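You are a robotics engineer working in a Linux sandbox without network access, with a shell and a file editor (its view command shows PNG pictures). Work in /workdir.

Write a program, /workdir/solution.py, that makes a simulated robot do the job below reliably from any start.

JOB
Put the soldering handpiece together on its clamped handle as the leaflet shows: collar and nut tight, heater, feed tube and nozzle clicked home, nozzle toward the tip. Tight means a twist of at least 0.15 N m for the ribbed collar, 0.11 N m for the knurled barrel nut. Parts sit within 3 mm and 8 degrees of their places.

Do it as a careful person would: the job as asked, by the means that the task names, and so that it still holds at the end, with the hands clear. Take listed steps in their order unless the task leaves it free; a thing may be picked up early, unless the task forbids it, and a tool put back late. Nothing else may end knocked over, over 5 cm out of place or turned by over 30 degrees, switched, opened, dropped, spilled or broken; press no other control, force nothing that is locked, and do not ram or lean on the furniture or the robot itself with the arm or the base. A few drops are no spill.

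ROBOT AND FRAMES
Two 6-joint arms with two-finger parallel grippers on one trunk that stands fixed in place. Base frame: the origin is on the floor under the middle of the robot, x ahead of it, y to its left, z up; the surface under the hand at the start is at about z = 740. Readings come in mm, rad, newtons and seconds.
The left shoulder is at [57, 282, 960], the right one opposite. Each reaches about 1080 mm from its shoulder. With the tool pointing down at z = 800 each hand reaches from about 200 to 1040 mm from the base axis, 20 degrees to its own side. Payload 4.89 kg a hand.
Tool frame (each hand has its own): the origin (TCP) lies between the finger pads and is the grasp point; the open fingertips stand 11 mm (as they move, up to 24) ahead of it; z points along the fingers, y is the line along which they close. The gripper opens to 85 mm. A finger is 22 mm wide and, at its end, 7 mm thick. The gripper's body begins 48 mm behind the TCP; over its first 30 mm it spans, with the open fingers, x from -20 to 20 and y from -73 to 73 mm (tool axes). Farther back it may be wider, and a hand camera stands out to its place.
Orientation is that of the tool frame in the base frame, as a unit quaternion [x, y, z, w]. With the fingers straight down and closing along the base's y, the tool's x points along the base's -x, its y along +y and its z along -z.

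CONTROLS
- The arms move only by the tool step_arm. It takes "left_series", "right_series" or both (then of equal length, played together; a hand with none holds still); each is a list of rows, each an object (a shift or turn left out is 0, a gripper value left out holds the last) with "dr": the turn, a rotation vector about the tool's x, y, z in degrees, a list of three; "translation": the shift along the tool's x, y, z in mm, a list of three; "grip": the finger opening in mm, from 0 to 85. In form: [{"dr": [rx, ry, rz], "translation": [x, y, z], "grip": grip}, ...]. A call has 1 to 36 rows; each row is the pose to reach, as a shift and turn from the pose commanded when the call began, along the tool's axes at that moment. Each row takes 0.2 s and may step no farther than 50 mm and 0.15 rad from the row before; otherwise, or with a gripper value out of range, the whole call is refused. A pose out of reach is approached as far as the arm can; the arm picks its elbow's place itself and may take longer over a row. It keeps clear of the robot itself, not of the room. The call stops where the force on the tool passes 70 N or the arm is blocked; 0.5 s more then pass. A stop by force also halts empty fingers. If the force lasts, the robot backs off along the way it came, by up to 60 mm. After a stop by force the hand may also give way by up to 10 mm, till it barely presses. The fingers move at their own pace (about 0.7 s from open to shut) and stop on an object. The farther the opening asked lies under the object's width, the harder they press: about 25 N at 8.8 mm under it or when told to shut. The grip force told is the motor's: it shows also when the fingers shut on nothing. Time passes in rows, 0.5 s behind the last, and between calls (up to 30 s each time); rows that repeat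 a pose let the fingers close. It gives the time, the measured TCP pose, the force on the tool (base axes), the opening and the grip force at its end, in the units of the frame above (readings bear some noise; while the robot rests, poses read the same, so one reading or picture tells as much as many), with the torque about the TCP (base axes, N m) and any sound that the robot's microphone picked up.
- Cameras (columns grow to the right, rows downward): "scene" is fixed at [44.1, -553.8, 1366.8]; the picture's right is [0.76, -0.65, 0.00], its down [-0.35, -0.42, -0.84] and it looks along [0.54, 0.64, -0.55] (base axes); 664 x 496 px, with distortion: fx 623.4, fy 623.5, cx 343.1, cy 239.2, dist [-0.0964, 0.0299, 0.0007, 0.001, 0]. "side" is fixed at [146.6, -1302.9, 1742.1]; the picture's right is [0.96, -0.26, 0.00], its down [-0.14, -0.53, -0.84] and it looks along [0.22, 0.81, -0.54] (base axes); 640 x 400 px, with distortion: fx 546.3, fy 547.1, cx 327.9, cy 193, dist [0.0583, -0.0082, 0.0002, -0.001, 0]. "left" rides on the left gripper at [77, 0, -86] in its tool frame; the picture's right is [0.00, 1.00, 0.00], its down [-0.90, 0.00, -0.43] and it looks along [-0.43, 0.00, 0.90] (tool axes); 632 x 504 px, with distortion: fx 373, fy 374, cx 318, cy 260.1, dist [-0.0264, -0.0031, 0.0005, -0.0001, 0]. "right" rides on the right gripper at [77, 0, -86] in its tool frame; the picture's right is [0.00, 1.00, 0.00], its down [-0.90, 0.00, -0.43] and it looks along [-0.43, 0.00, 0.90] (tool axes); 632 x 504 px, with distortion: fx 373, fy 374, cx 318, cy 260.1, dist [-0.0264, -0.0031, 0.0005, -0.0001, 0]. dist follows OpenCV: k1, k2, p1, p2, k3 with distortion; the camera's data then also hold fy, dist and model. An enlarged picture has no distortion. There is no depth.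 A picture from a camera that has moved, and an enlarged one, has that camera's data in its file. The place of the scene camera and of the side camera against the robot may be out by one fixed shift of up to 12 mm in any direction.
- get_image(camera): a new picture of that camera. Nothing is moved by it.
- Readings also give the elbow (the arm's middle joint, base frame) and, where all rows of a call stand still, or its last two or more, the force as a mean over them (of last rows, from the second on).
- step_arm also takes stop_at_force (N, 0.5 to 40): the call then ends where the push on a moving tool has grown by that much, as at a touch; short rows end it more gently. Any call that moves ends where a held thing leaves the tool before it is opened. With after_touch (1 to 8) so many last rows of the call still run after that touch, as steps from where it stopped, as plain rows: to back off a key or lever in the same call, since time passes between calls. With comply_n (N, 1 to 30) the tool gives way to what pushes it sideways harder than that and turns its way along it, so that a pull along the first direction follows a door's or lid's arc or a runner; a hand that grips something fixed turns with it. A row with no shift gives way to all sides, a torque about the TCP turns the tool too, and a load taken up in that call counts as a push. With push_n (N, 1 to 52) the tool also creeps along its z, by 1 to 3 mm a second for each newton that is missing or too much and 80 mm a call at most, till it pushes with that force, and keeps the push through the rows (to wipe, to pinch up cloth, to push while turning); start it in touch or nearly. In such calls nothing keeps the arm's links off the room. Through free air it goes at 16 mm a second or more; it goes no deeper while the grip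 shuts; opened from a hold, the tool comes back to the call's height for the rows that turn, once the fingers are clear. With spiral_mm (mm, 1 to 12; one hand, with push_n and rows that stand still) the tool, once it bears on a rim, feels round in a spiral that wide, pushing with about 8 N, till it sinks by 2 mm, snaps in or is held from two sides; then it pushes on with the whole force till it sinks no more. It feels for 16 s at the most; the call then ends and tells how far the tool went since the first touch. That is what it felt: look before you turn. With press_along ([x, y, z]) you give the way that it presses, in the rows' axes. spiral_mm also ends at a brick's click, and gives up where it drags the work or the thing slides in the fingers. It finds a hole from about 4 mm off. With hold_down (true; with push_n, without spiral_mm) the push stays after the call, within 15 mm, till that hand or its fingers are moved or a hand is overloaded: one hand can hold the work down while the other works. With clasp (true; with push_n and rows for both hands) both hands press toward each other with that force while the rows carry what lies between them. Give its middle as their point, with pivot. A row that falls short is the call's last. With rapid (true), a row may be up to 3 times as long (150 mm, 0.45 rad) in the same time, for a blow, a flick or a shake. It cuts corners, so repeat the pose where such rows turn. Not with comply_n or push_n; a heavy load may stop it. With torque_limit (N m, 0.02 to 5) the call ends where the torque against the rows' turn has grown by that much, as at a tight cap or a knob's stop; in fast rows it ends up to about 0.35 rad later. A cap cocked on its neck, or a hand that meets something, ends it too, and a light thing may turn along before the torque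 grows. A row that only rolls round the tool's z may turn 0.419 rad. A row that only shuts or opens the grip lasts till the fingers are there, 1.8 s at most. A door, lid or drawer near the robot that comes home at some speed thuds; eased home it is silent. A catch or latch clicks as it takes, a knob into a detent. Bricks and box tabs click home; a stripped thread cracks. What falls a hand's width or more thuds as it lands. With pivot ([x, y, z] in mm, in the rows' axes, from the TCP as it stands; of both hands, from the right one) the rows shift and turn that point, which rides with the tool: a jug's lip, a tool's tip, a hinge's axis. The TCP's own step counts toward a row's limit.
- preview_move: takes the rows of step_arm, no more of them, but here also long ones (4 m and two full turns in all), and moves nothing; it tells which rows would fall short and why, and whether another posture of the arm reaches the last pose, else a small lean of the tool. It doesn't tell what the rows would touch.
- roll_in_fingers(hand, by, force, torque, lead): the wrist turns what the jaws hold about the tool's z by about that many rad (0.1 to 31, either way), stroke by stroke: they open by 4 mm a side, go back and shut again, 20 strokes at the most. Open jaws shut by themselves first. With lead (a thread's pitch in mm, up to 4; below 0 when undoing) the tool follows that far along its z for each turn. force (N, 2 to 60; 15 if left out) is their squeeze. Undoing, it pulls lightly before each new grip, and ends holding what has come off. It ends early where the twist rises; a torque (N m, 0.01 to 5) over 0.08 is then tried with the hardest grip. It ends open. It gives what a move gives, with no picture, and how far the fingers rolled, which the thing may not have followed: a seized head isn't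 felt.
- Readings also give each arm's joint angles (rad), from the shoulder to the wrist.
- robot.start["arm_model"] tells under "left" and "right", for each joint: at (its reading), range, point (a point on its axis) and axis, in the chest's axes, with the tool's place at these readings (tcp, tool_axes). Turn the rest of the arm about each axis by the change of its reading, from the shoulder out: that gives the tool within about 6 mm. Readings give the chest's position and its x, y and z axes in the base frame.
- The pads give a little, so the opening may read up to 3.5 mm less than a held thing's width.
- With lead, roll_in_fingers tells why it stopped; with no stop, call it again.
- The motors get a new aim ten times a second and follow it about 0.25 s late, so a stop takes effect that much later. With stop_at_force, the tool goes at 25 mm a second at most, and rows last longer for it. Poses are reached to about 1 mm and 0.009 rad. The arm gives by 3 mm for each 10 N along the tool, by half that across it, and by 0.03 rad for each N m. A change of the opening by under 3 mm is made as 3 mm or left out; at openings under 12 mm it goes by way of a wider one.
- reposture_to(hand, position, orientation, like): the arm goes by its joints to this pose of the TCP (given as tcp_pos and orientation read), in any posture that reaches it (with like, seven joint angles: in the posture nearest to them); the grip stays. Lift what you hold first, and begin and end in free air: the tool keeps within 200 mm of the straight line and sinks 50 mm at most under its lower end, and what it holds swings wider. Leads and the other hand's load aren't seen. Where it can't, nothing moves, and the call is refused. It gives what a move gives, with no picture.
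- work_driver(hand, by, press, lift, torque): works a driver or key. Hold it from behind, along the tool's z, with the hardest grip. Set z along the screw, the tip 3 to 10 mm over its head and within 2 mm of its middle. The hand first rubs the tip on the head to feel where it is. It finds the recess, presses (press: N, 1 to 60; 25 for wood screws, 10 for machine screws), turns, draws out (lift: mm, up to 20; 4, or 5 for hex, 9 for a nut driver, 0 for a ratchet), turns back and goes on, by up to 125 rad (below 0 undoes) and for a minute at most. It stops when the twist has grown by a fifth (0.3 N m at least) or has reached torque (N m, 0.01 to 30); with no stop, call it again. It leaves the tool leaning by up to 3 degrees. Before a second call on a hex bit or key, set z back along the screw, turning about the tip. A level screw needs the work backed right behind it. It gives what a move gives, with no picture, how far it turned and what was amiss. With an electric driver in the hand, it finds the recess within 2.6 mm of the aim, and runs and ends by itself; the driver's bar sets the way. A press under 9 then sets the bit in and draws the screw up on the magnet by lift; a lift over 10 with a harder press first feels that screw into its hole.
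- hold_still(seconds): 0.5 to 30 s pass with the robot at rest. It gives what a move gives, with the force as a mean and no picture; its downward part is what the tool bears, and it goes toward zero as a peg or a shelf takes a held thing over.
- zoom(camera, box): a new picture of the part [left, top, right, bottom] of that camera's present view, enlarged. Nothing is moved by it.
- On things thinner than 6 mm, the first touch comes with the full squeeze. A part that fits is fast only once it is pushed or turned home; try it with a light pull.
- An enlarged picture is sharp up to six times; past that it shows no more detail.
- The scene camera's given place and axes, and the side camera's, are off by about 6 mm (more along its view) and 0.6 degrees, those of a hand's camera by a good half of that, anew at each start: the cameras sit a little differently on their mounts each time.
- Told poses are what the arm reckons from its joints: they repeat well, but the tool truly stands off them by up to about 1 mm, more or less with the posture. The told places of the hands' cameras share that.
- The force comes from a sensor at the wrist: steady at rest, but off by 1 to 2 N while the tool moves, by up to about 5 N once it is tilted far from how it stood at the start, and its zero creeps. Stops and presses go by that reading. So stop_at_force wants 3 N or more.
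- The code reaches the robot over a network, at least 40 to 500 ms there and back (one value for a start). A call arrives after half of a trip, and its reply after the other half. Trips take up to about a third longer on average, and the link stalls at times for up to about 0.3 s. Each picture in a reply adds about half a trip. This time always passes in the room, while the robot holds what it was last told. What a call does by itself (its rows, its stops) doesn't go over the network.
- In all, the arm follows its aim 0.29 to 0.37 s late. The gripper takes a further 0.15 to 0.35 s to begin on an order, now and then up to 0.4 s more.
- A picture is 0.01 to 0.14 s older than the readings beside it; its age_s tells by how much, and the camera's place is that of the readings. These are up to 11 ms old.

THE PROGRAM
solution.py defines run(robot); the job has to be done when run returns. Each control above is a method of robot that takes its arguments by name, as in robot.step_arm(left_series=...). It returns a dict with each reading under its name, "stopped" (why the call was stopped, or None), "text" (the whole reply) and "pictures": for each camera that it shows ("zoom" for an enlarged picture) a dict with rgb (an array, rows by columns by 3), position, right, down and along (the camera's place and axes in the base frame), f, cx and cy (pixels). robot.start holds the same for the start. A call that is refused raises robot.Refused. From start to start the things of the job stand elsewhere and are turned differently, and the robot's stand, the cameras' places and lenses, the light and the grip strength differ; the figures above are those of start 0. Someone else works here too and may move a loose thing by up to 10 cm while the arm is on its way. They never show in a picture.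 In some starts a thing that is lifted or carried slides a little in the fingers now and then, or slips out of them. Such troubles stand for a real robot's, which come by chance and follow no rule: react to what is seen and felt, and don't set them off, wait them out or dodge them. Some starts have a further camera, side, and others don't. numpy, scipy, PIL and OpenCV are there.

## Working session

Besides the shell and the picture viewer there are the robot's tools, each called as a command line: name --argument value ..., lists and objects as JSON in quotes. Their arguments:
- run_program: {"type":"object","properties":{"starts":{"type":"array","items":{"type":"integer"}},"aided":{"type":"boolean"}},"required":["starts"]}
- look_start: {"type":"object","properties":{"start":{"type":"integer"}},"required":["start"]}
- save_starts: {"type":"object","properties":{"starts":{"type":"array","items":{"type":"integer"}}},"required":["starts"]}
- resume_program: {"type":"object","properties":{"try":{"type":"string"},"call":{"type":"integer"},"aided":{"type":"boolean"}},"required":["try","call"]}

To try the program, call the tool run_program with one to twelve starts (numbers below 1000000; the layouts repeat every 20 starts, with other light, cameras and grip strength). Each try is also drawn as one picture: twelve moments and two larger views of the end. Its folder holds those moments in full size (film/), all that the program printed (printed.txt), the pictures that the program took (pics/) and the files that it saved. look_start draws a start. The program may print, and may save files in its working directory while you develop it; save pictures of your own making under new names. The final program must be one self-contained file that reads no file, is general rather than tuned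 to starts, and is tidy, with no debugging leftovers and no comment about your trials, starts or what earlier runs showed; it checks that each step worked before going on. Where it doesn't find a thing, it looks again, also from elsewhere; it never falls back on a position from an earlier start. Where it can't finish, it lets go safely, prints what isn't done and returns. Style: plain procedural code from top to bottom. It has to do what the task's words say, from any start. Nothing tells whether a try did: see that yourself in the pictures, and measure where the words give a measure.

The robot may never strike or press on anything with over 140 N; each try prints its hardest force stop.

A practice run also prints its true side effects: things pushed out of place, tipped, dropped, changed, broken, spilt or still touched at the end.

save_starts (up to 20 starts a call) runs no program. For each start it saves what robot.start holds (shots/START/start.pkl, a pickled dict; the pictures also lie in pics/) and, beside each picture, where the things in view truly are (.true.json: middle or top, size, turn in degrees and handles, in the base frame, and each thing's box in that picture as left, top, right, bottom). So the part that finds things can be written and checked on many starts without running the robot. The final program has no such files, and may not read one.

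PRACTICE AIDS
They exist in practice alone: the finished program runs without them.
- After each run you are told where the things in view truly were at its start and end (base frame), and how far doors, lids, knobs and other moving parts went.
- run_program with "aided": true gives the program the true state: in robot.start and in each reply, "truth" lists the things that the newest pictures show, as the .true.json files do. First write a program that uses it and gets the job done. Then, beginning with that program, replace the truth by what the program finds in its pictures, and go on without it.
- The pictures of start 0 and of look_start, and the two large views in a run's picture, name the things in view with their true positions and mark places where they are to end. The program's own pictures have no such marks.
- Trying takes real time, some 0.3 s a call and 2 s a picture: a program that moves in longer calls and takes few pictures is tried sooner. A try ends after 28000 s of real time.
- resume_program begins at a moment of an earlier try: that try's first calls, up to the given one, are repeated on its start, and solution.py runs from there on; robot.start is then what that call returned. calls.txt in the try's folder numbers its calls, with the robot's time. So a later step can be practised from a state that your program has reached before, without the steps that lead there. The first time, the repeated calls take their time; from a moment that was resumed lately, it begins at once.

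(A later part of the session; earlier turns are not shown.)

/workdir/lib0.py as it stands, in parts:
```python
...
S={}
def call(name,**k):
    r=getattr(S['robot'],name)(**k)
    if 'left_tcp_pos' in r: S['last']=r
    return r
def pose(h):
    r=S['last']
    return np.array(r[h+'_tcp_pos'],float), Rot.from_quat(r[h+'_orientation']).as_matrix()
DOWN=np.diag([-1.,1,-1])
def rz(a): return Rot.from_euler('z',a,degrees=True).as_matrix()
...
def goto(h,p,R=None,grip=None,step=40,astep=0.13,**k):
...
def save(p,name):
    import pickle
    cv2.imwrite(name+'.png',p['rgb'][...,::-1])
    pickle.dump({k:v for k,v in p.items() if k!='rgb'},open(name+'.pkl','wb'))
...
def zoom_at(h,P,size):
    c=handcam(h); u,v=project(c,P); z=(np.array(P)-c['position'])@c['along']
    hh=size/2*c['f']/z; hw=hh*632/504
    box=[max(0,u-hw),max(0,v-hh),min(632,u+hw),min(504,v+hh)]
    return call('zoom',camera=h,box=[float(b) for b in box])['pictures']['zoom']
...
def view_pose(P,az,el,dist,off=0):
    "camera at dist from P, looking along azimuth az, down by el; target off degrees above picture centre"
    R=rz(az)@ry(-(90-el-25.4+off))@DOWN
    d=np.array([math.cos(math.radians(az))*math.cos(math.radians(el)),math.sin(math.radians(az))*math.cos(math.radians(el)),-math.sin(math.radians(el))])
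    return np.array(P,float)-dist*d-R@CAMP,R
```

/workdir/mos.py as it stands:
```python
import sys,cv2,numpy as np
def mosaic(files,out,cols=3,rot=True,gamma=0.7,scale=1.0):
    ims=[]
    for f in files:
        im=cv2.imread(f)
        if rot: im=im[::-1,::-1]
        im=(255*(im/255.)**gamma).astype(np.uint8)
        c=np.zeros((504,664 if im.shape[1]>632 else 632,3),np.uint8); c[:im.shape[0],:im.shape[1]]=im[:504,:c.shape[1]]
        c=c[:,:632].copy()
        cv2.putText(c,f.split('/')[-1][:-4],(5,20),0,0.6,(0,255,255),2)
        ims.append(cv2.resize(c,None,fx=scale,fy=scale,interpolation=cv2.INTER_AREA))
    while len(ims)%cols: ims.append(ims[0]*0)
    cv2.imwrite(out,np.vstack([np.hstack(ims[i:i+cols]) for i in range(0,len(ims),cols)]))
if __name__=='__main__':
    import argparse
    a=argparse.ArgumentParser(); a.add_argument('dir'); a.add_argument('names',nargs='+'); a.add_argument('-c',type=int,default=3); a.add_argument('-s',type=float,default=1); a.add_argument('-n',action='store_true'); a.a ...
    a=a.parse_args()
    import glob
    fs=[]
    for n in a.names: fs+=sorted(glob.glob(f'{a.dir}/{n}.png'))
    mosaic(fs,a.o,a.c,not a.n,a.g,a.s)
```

View /workdir/tmp/m1.png

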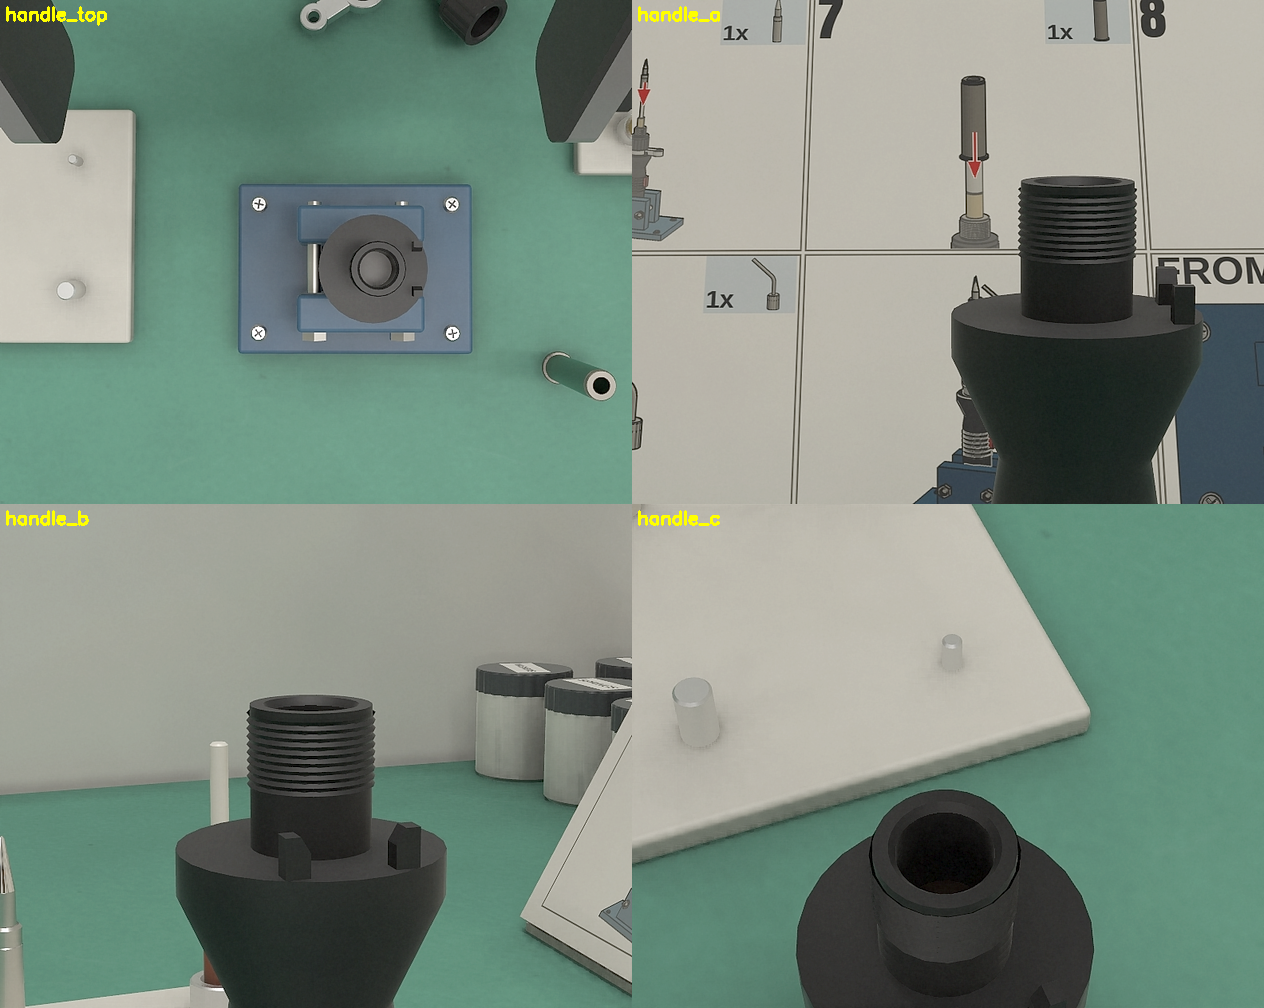

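View /workdir/tmp/m2.png

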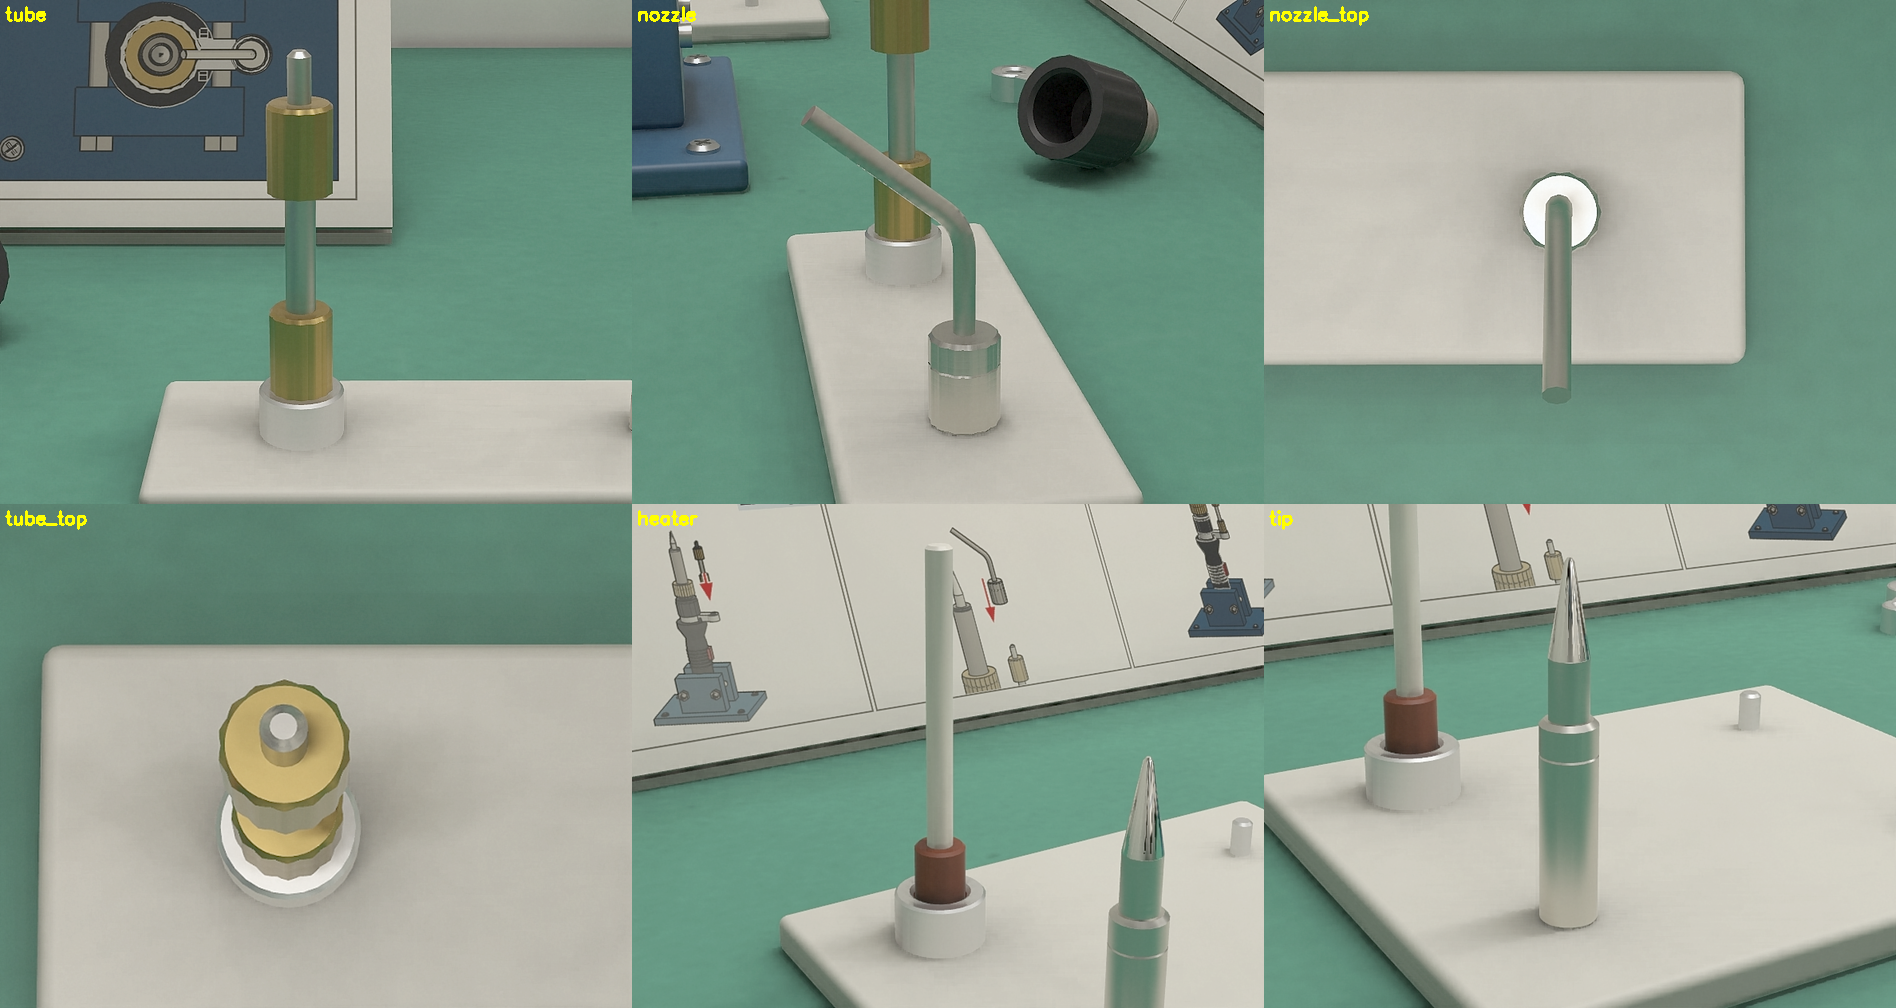

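View /workdir/tmp/m3.png

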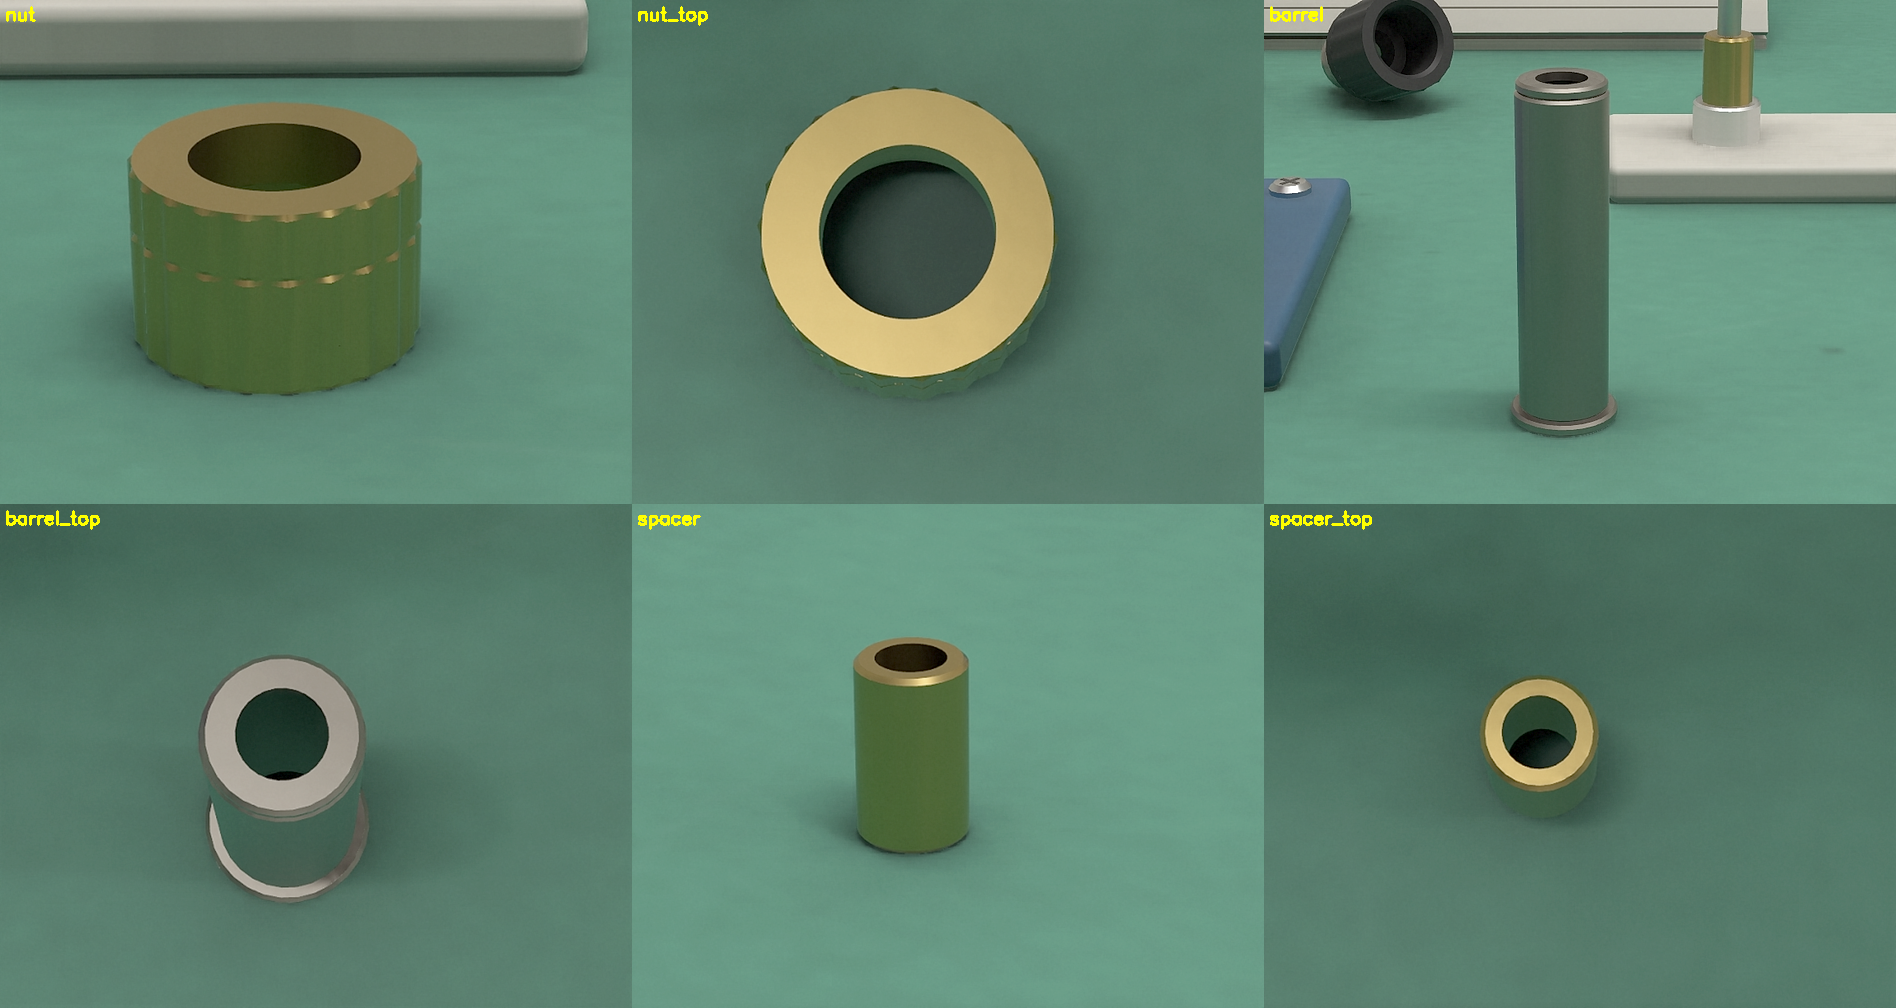

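View /workdir/tmp/m4.png

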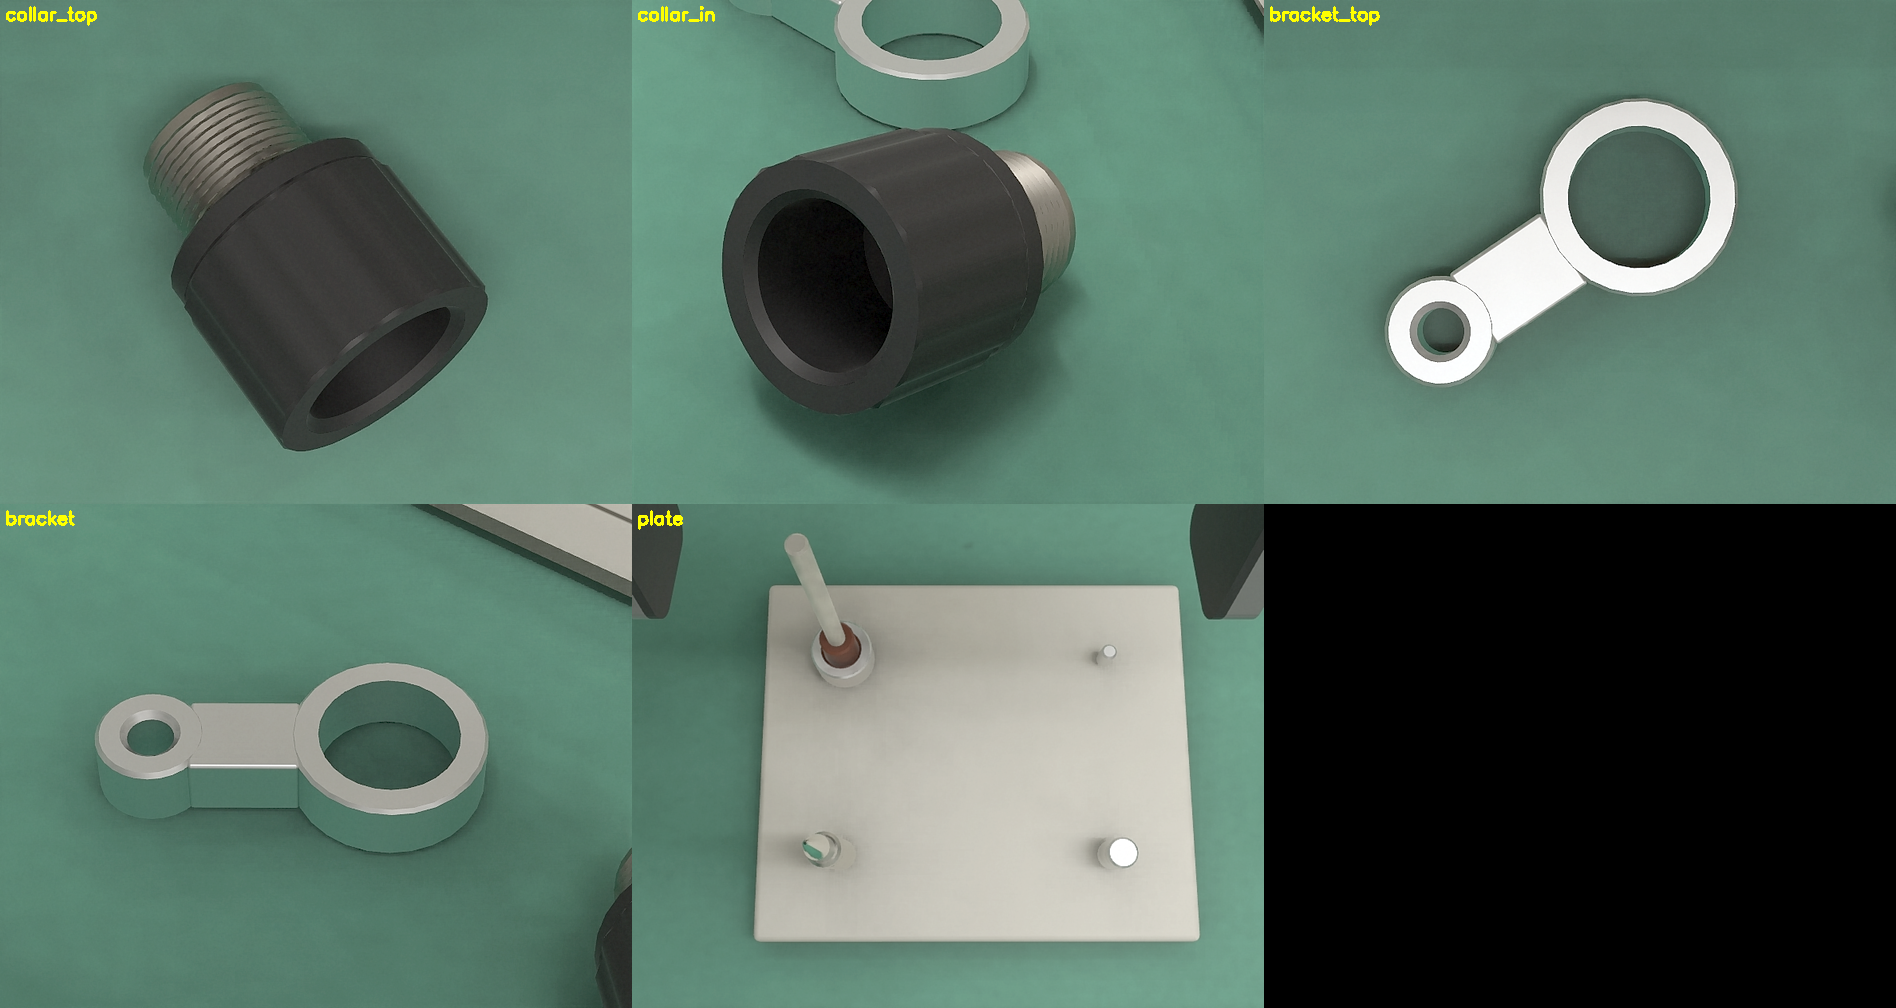

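```bash
cd /workdir; cat lib0.py > solution.py; cat >> solution.py <<'E'
def run(robot):
    np.set_printoptions(precision=2,suppress=True)
    S['robot']=robot; S['last']=robot.start
    h='right'
    goto('left',[450,350,1150],DOWN)
    T=np.array([560,40,1000.]); R=rz(45)@DOWN
    def err(T): 
        p,Rm=pose(h); return p-T, np.degrees(Rot.from_matrix(Rm@R.T).as_rotvec())
    for i in range(5):
        r=goto(h,T,R); print('goto',*err(T), r['time_s'])
    print(r['text'])
    call('hold_still',seconds=1); print('hold',*err(T))
    for d in [[.1,0,0]]*6+[[-.1,0,0]]*8+[[0,.2,0]]*5+[[0,-.2,0]]*6:
        r=call('step_arm',right_series=[{'translation':d}]); print(d,R.T@err(T)[0],err(T)[1])
    for i in range(3):
        r=goto(h,T,R); print('goto',*err(T), r['time_s'])
    for i in range(8):
        r=call('step_arm',right_series=[{'translation':[0,0,5]},{'translation':[0,0,10]}]); print('down',*err(T),r['right_contact_force'])
    for i in range(2):
        r=call('step_arm',right_series=[{'translation':[0,0,-20]},{'translation':[0,0,-40]}]); print('up',*err(T))
    r=call('step_arm',right_series=[{'translation':[0,0,40]}],stop_at_force=4); print(r['text'])
    r=goto(h,T,R)
    p,Rl=view_pose(T+[0,0,20],-45,5,300)
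    goto('left',p,Rl)
    for g in (85,50,23,9,0):
        r=call('step_arm',right_series=[{'grip':g}]); call('hold_still',seconds=.5); print(g,S['last']['right_gripper_width'],S['last']['right_gripper_force'],pose(h)[0])
        save(zoom_at('left',T+[0,0,30],160),f'side{g}')
        save(call('get_image',camera=h)['pictures'][h],f'own{g}')
    goto(h,T,rz(-45)@DOWN)
    for g in (85,50,23,9,0):
        r=call('step_arm',right_series=[{'grip':g}]); call('hold_still',seconds=.5); print(g,S['last']['right_gripper_width'],pose(h)[0])
        save(zoom_at('left',T+[0,0,30],160),f'front{g}')
    goto(h,T,rz(135)@DOWN)
    for g in (85,23):
        r=call('step_arm',right_series=[{'grip':g}]); call('hold_still',seconds=.5); print(g,S['last']['right_gripper_width'],pose(h)[0])
        save(zoom_at('left',T+[0,0,30],160),f'back{g}')
    save(call('get_image',camera='left')['pictures']['left'],f'whole')
    goto(h,T,rz(45)@DOWN)
    save(call('get_image',camera='left')['pictures']['left'],f'whole2')
E
```

```text
(no output)
```

run_program --starts '[13]'

```text
start 13: the program ran to its end; ended at 96 s after 94 calls; force stops 0; side effects: none; picture: runs/005_start13/film.png
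truly, at the start (base frame, mm): feed bracket middle [689.0, 36.0, 744.0], turned 124.0 degrees; brass spacer middle [411.0, -28.0, 747.0], turned 52.0 degrees; soldering tip middle [550.0, 240.0, 776.0], turned 90.0 degrees; steel barrel middle [513.0, -67.0, 765.0], turned -5.0 degrees; ceramic heater middle [610.0, 240.0, 787.0], turned -90.0 degrees; ribbed collar middle [684.0, -20.0, 753.0], turned 78.0 degrees; knurled barrel nut middle [550.0, -155.0, 747.0], turned 63.0 degrees; feed tube middle [625.0, -100.0, 780.0], turned -90.0 degrees; bent nozzle middle [616.0, -160.0, 772.0], turned 0.0 degrees; orange-banded potentiometer middle [529.0, -313.0, 761.0], turned -90.0 degrees; leaflet middle [832.0, 88.0, 873.0], turned -90.0 degrees; blue-banded potentiometer middle [529.0, -359.0, 761.0], turned -90.0 degrees; orange-sleeved lead middle [637.0, -313.0, 760.0]; blue-sleeved lead middle [637.0, -359.0, 760.0]; purple-banded potentiometer middle [529.0, -405.0, 761.0], turned -90.0 degrees; tub of rivets middle [871.0, 409.0, 769.0], turned -77.0 degrees
truly, at the end (base frame, mm): feed bracket middle [689.0, 36.0, 744.0], turned 124.0 degrees; brass spacer middle [411.0, -28.0, 747.0], turned 52.0 degrees; soldering tip middle [550.0, 240.0, 776.0], turned 90.0 degrees; steel barrel middle [513.0, -67.0, 765.0], turned -5.0 degrees; ceramic heater middle [610.0, 240.0, 787.0], turned -90.0 degrees; ribbed collar middle [684.0, -20.0, 753.0], turned 78.0 degrees; knurled barrel nut middle [550.0, -155.0, 747.0], turned 63.0 degrees; feed tube middle [625.0, -100.0, 780.0], turned -90.0 degrees; bent nozzle middle [616.0, -160.0, 772.0], turned 0.0 degrees; leaflet middle [832.0, 88.0, 873.0], turned -90.0 degrees; orange-banded potentiometer middle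 [529.0, -313.0, 761.0], turned -90.0 degrees; orange-sleeved lead middle [637.0, -313.0, 760.0]
0.23]
[-0.1, 0, 0] [-1.27 -0.42  0.  ] [ 0.06  0.15 -0.23]
[0, 0.2, 0] [-1.27 -0.42  0.  ] [ 0.06  0.15 -0.23]
[0, 0.2, 0] [-1.27 -0.42  0.  ] [ 0.06  0.15 -0.23]
[0, 0.2, 0] [-1.34  0.49  0.2 ] [ 0.06  0.15 -0.23]
[0, 0.2, 0] [-1.34  0.49  0.2 ] [ 0.06  0.15 -0.23]
[0, 0.2, 0] [-1.34  0.49  0.2 ] [ 0.06  0.15 -0.23]
[0, -0.2, 0] [-1.34  0.49  0.2 ] [ 0.06  0.15 -0.23]
[0, -0.2, 0] [-1.34  0.49  0.2 ] [ 0.06  0.15 -0.23]
[0, -0.2, 0] [-1.34  0.49  0.2 ] [ 0.06  0.15 -0.23]
[0, -0.2, 0] [-1.34  0.49  0.2 ] [ 0.06  0.15 -0.23]
[0, -0.2, 0] [-0.92 -0.49  0.2 ] [ 0.06  0.15 -0.23]
[0, -0.2, 0] [-0.92 -0.49  0.2 ] [ 0.06  0.15 -0.23]
goto [0. 0. 1.] [-0.42 -0.18  0.28] 32.8
goto [ 0.1  0.  -0.1] [ 0.24 -0.27 -0.23] 33.7
goto [ 0.1  0.  -0.3] [0.06 0.15 0.28] 34.6
down [  0.    0.  -10.4] [0.06 0.15 0.28] [-0.1, 0.5, -0.2]
down [  0.1   0.1 -20.2] [0.06 0.15 0.28] [-0.2, 0.3, -0.4]
down [  0.   -0.2 -30.3] [0.06 0.15 0.28] [0.1, 0.5, -0.4]
down [  0.    0.1 -40.1] [0.06 0.15 0.28] [-0.4, 0.1, 0.2]
down [ -0.1   0.4 -50. ] [0.06 0.15 0.28] [-0.2, 0.1, -0.1]
down [ -0.1   0.2 -60.3] [0.06 0.15 0.28] [0.1, 0.4, -0.2]
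down [  0.    0.4 -70.5] [0.11 0.04 0.28] [0.0, -0.4, -0.3]
down [ -0.3   0.2 -80.1] [0.06 0.15 0.28] [-0.2, 0.4, -1.1]
up [ -0.3   0.1 -40.5] [0.11 0.04 0.28]
up [-0.6  0.  -0.5] [0.11 0.04 0.28]
time_s: 47.9
left_tcp_pos: [450.3, 349.3, 1150.1]
left_orientation: [0.0, 1.0, 0.0, 0.0]
left_contact_force: [-0.1, -0.1, 0.1]
left_ft_torque: [0.01, -0.01, 0.03]
left_gripper_width: 85.3
left_gripper_force: 0.1
left_joint angles: [-0.166, -0.281, 0.0, 1.791, 1.51, 1.571, -0.166]
left_elbow: [-54.9, 394.0, 1368.1]
right_tcp_pos: [559.6, 40.0, 959.5]
right_orientation: [-0.385, 0.923, 0.001, -0.001]
right_contact_force: [0.1, 0.7, 0.0]
right_ft_torque: [-0.11, 0.02, 0.01]
right_gripper_width: 85.3
right_gripper_force: 0.1
right_joint angles: [0.545, 0.483, 0.0, 1.436, 1.918, 1.569, -0.244]
right_elbow: [225.9, -311.0, 1336.1]
right joints allow a turn about the tool's z of: [3.316, -2.793]
chest position: [-0.1, 0.0, 960.0]
chest axes: [[1.0, 0.0, 0.0], [0.0, 1.0, 0.0], [0.0, 0.0, 1.0]]
85 85.3 0.0 [ 559.9   40.2 1000.1]
50 50.4 0.1 [ 559.9   40.2 1000.1]
23 23.1 0.1 [ 559.9   40.2 1000.1]
9 8.4 0.1 [ 559.9   40.2 1000.1]
0 0.0 22.4 [ 559.9   40.2 1000.1]
85 84.8 [ 559.9   39.4 1000.1]
50 50.0 [ 559.9   39.4 1000. ]
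23 22.9 [ 559.9   39.4 1000. ]
9 10.1 [ 559.9   39.4 1000.1]
0 0.0 [ 559.9   39.4 1000. ]
85 85.3 [560.1  40.5 999.9]
23 23.1 [560.1  40.5 999.9]
```

```bash
cd /workdir; head -42 runs/005_start13/printed.txt | grep -v '^left\|^chest'; python3 mos.py runs/005_start13 side85 side23 front85 front23 front9 back23 whole2 own23 own9 -g 0.45 -s 0.9
```

```text
goto [-0.4  0.9  0. ] [-0.19  0.17 -0.23] 4.3
goto [ 0.3 -0.1  0.1] [ 0.24 -0.27  0.28] 5.2
goto [-0.7 -0.7 -0.2] [-0.04  0.11  0.28] 6.1
goto [ 0.1 -0.2 -0.1] [ 0.06  0.15 -0.23] 7.0
goto [ 0.1 -0.2  0. ] [ 0.06  0.15 -0.23] 7.9
time_s: 7.9
right_tcp_pos: [560.1, 39.8, 1000.0]
right_orientation: [-0.381, 0.925, 0.001, -0.001]
right_contact_force: [-0.4, 0.1, 0.0]
right_ft_torque: [-0.03, -0.04, 0.0]
right_gripper_width: 85.3
right_gripper_force: 0.1
right_joint angles: [0.545, 0.456, 0.0, 1.37, 1.826, 1.569, -0.237]
right_elbow: [217.2, -317.0, 1341.9]
right joints allow a turn about the tool's z of: [3.142, -2.793]
hold [ 0.1 -0.2  0. ] [ 0.06  0.15 -0.23]
[0.1, 0, 0] [ 0.07 -0.21  0.  ] [ 0.06  0.15 -0.23]
[0.1, 0, 0] [ 0.07 -0.21  0.  ] [ 0.06  0.15 -0.23]
[0.1, 0, 0] [ 0.07 -0.21  0.  ] [ 0.06  0.15 -0.23]
[0.1, 0, 0] [ 0.07 -0.21  0.  ] [ 0.06  0.15 -0.23]
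[0.1, 0, 0] [ 0.07 -0.21  0.  ] [ 0.06  0.15 -0.23]
[0.1, 0, 0] [ 0.07 -0.21  0.  ] [ 0.06  0.15 -0.23]
[-0.1, 0, 0] [ 0.07 -0.21  0.  ] [ 0.06  0.15 -0.23]
[-0.1, 0, 0] [ 0.07 -0.21  0.  ] [ 0.06  0.15 -0.23]
[-0.1, 0, 0] [ 0.07 -0.21  0.  ] [ 0.06  0.15 -0.23]
[-0.1, 0, 0] [ 0.07 -0.21  0.  ] [ 0.06  0.15 -0.23]
[-0.1, 0, 0] [ 0.07 -0.21  0.  ] [ 0.06  0.15 -0.23]
[-0.1, 0, 0] [ 0.07 -0.21  0.  ] [ 0.06  0.15 -0.23]
[-0.1, 0, 0] [-1.27 -0.42  0.  ] [ 0.06  0.15 -0.23]
[-0.1, 0, 0] [-1.27 -0.42  0.  ] [ 0.06  0.15 -0.23]
[0, 0.2, 0] [-1.27 -0.42  0.  ] [ 0.06  0.15 -0.23]
[0, 0.2, 0] [-1.27 -0.42  0.  ] [ 0.06  0.15 -0.23]
```

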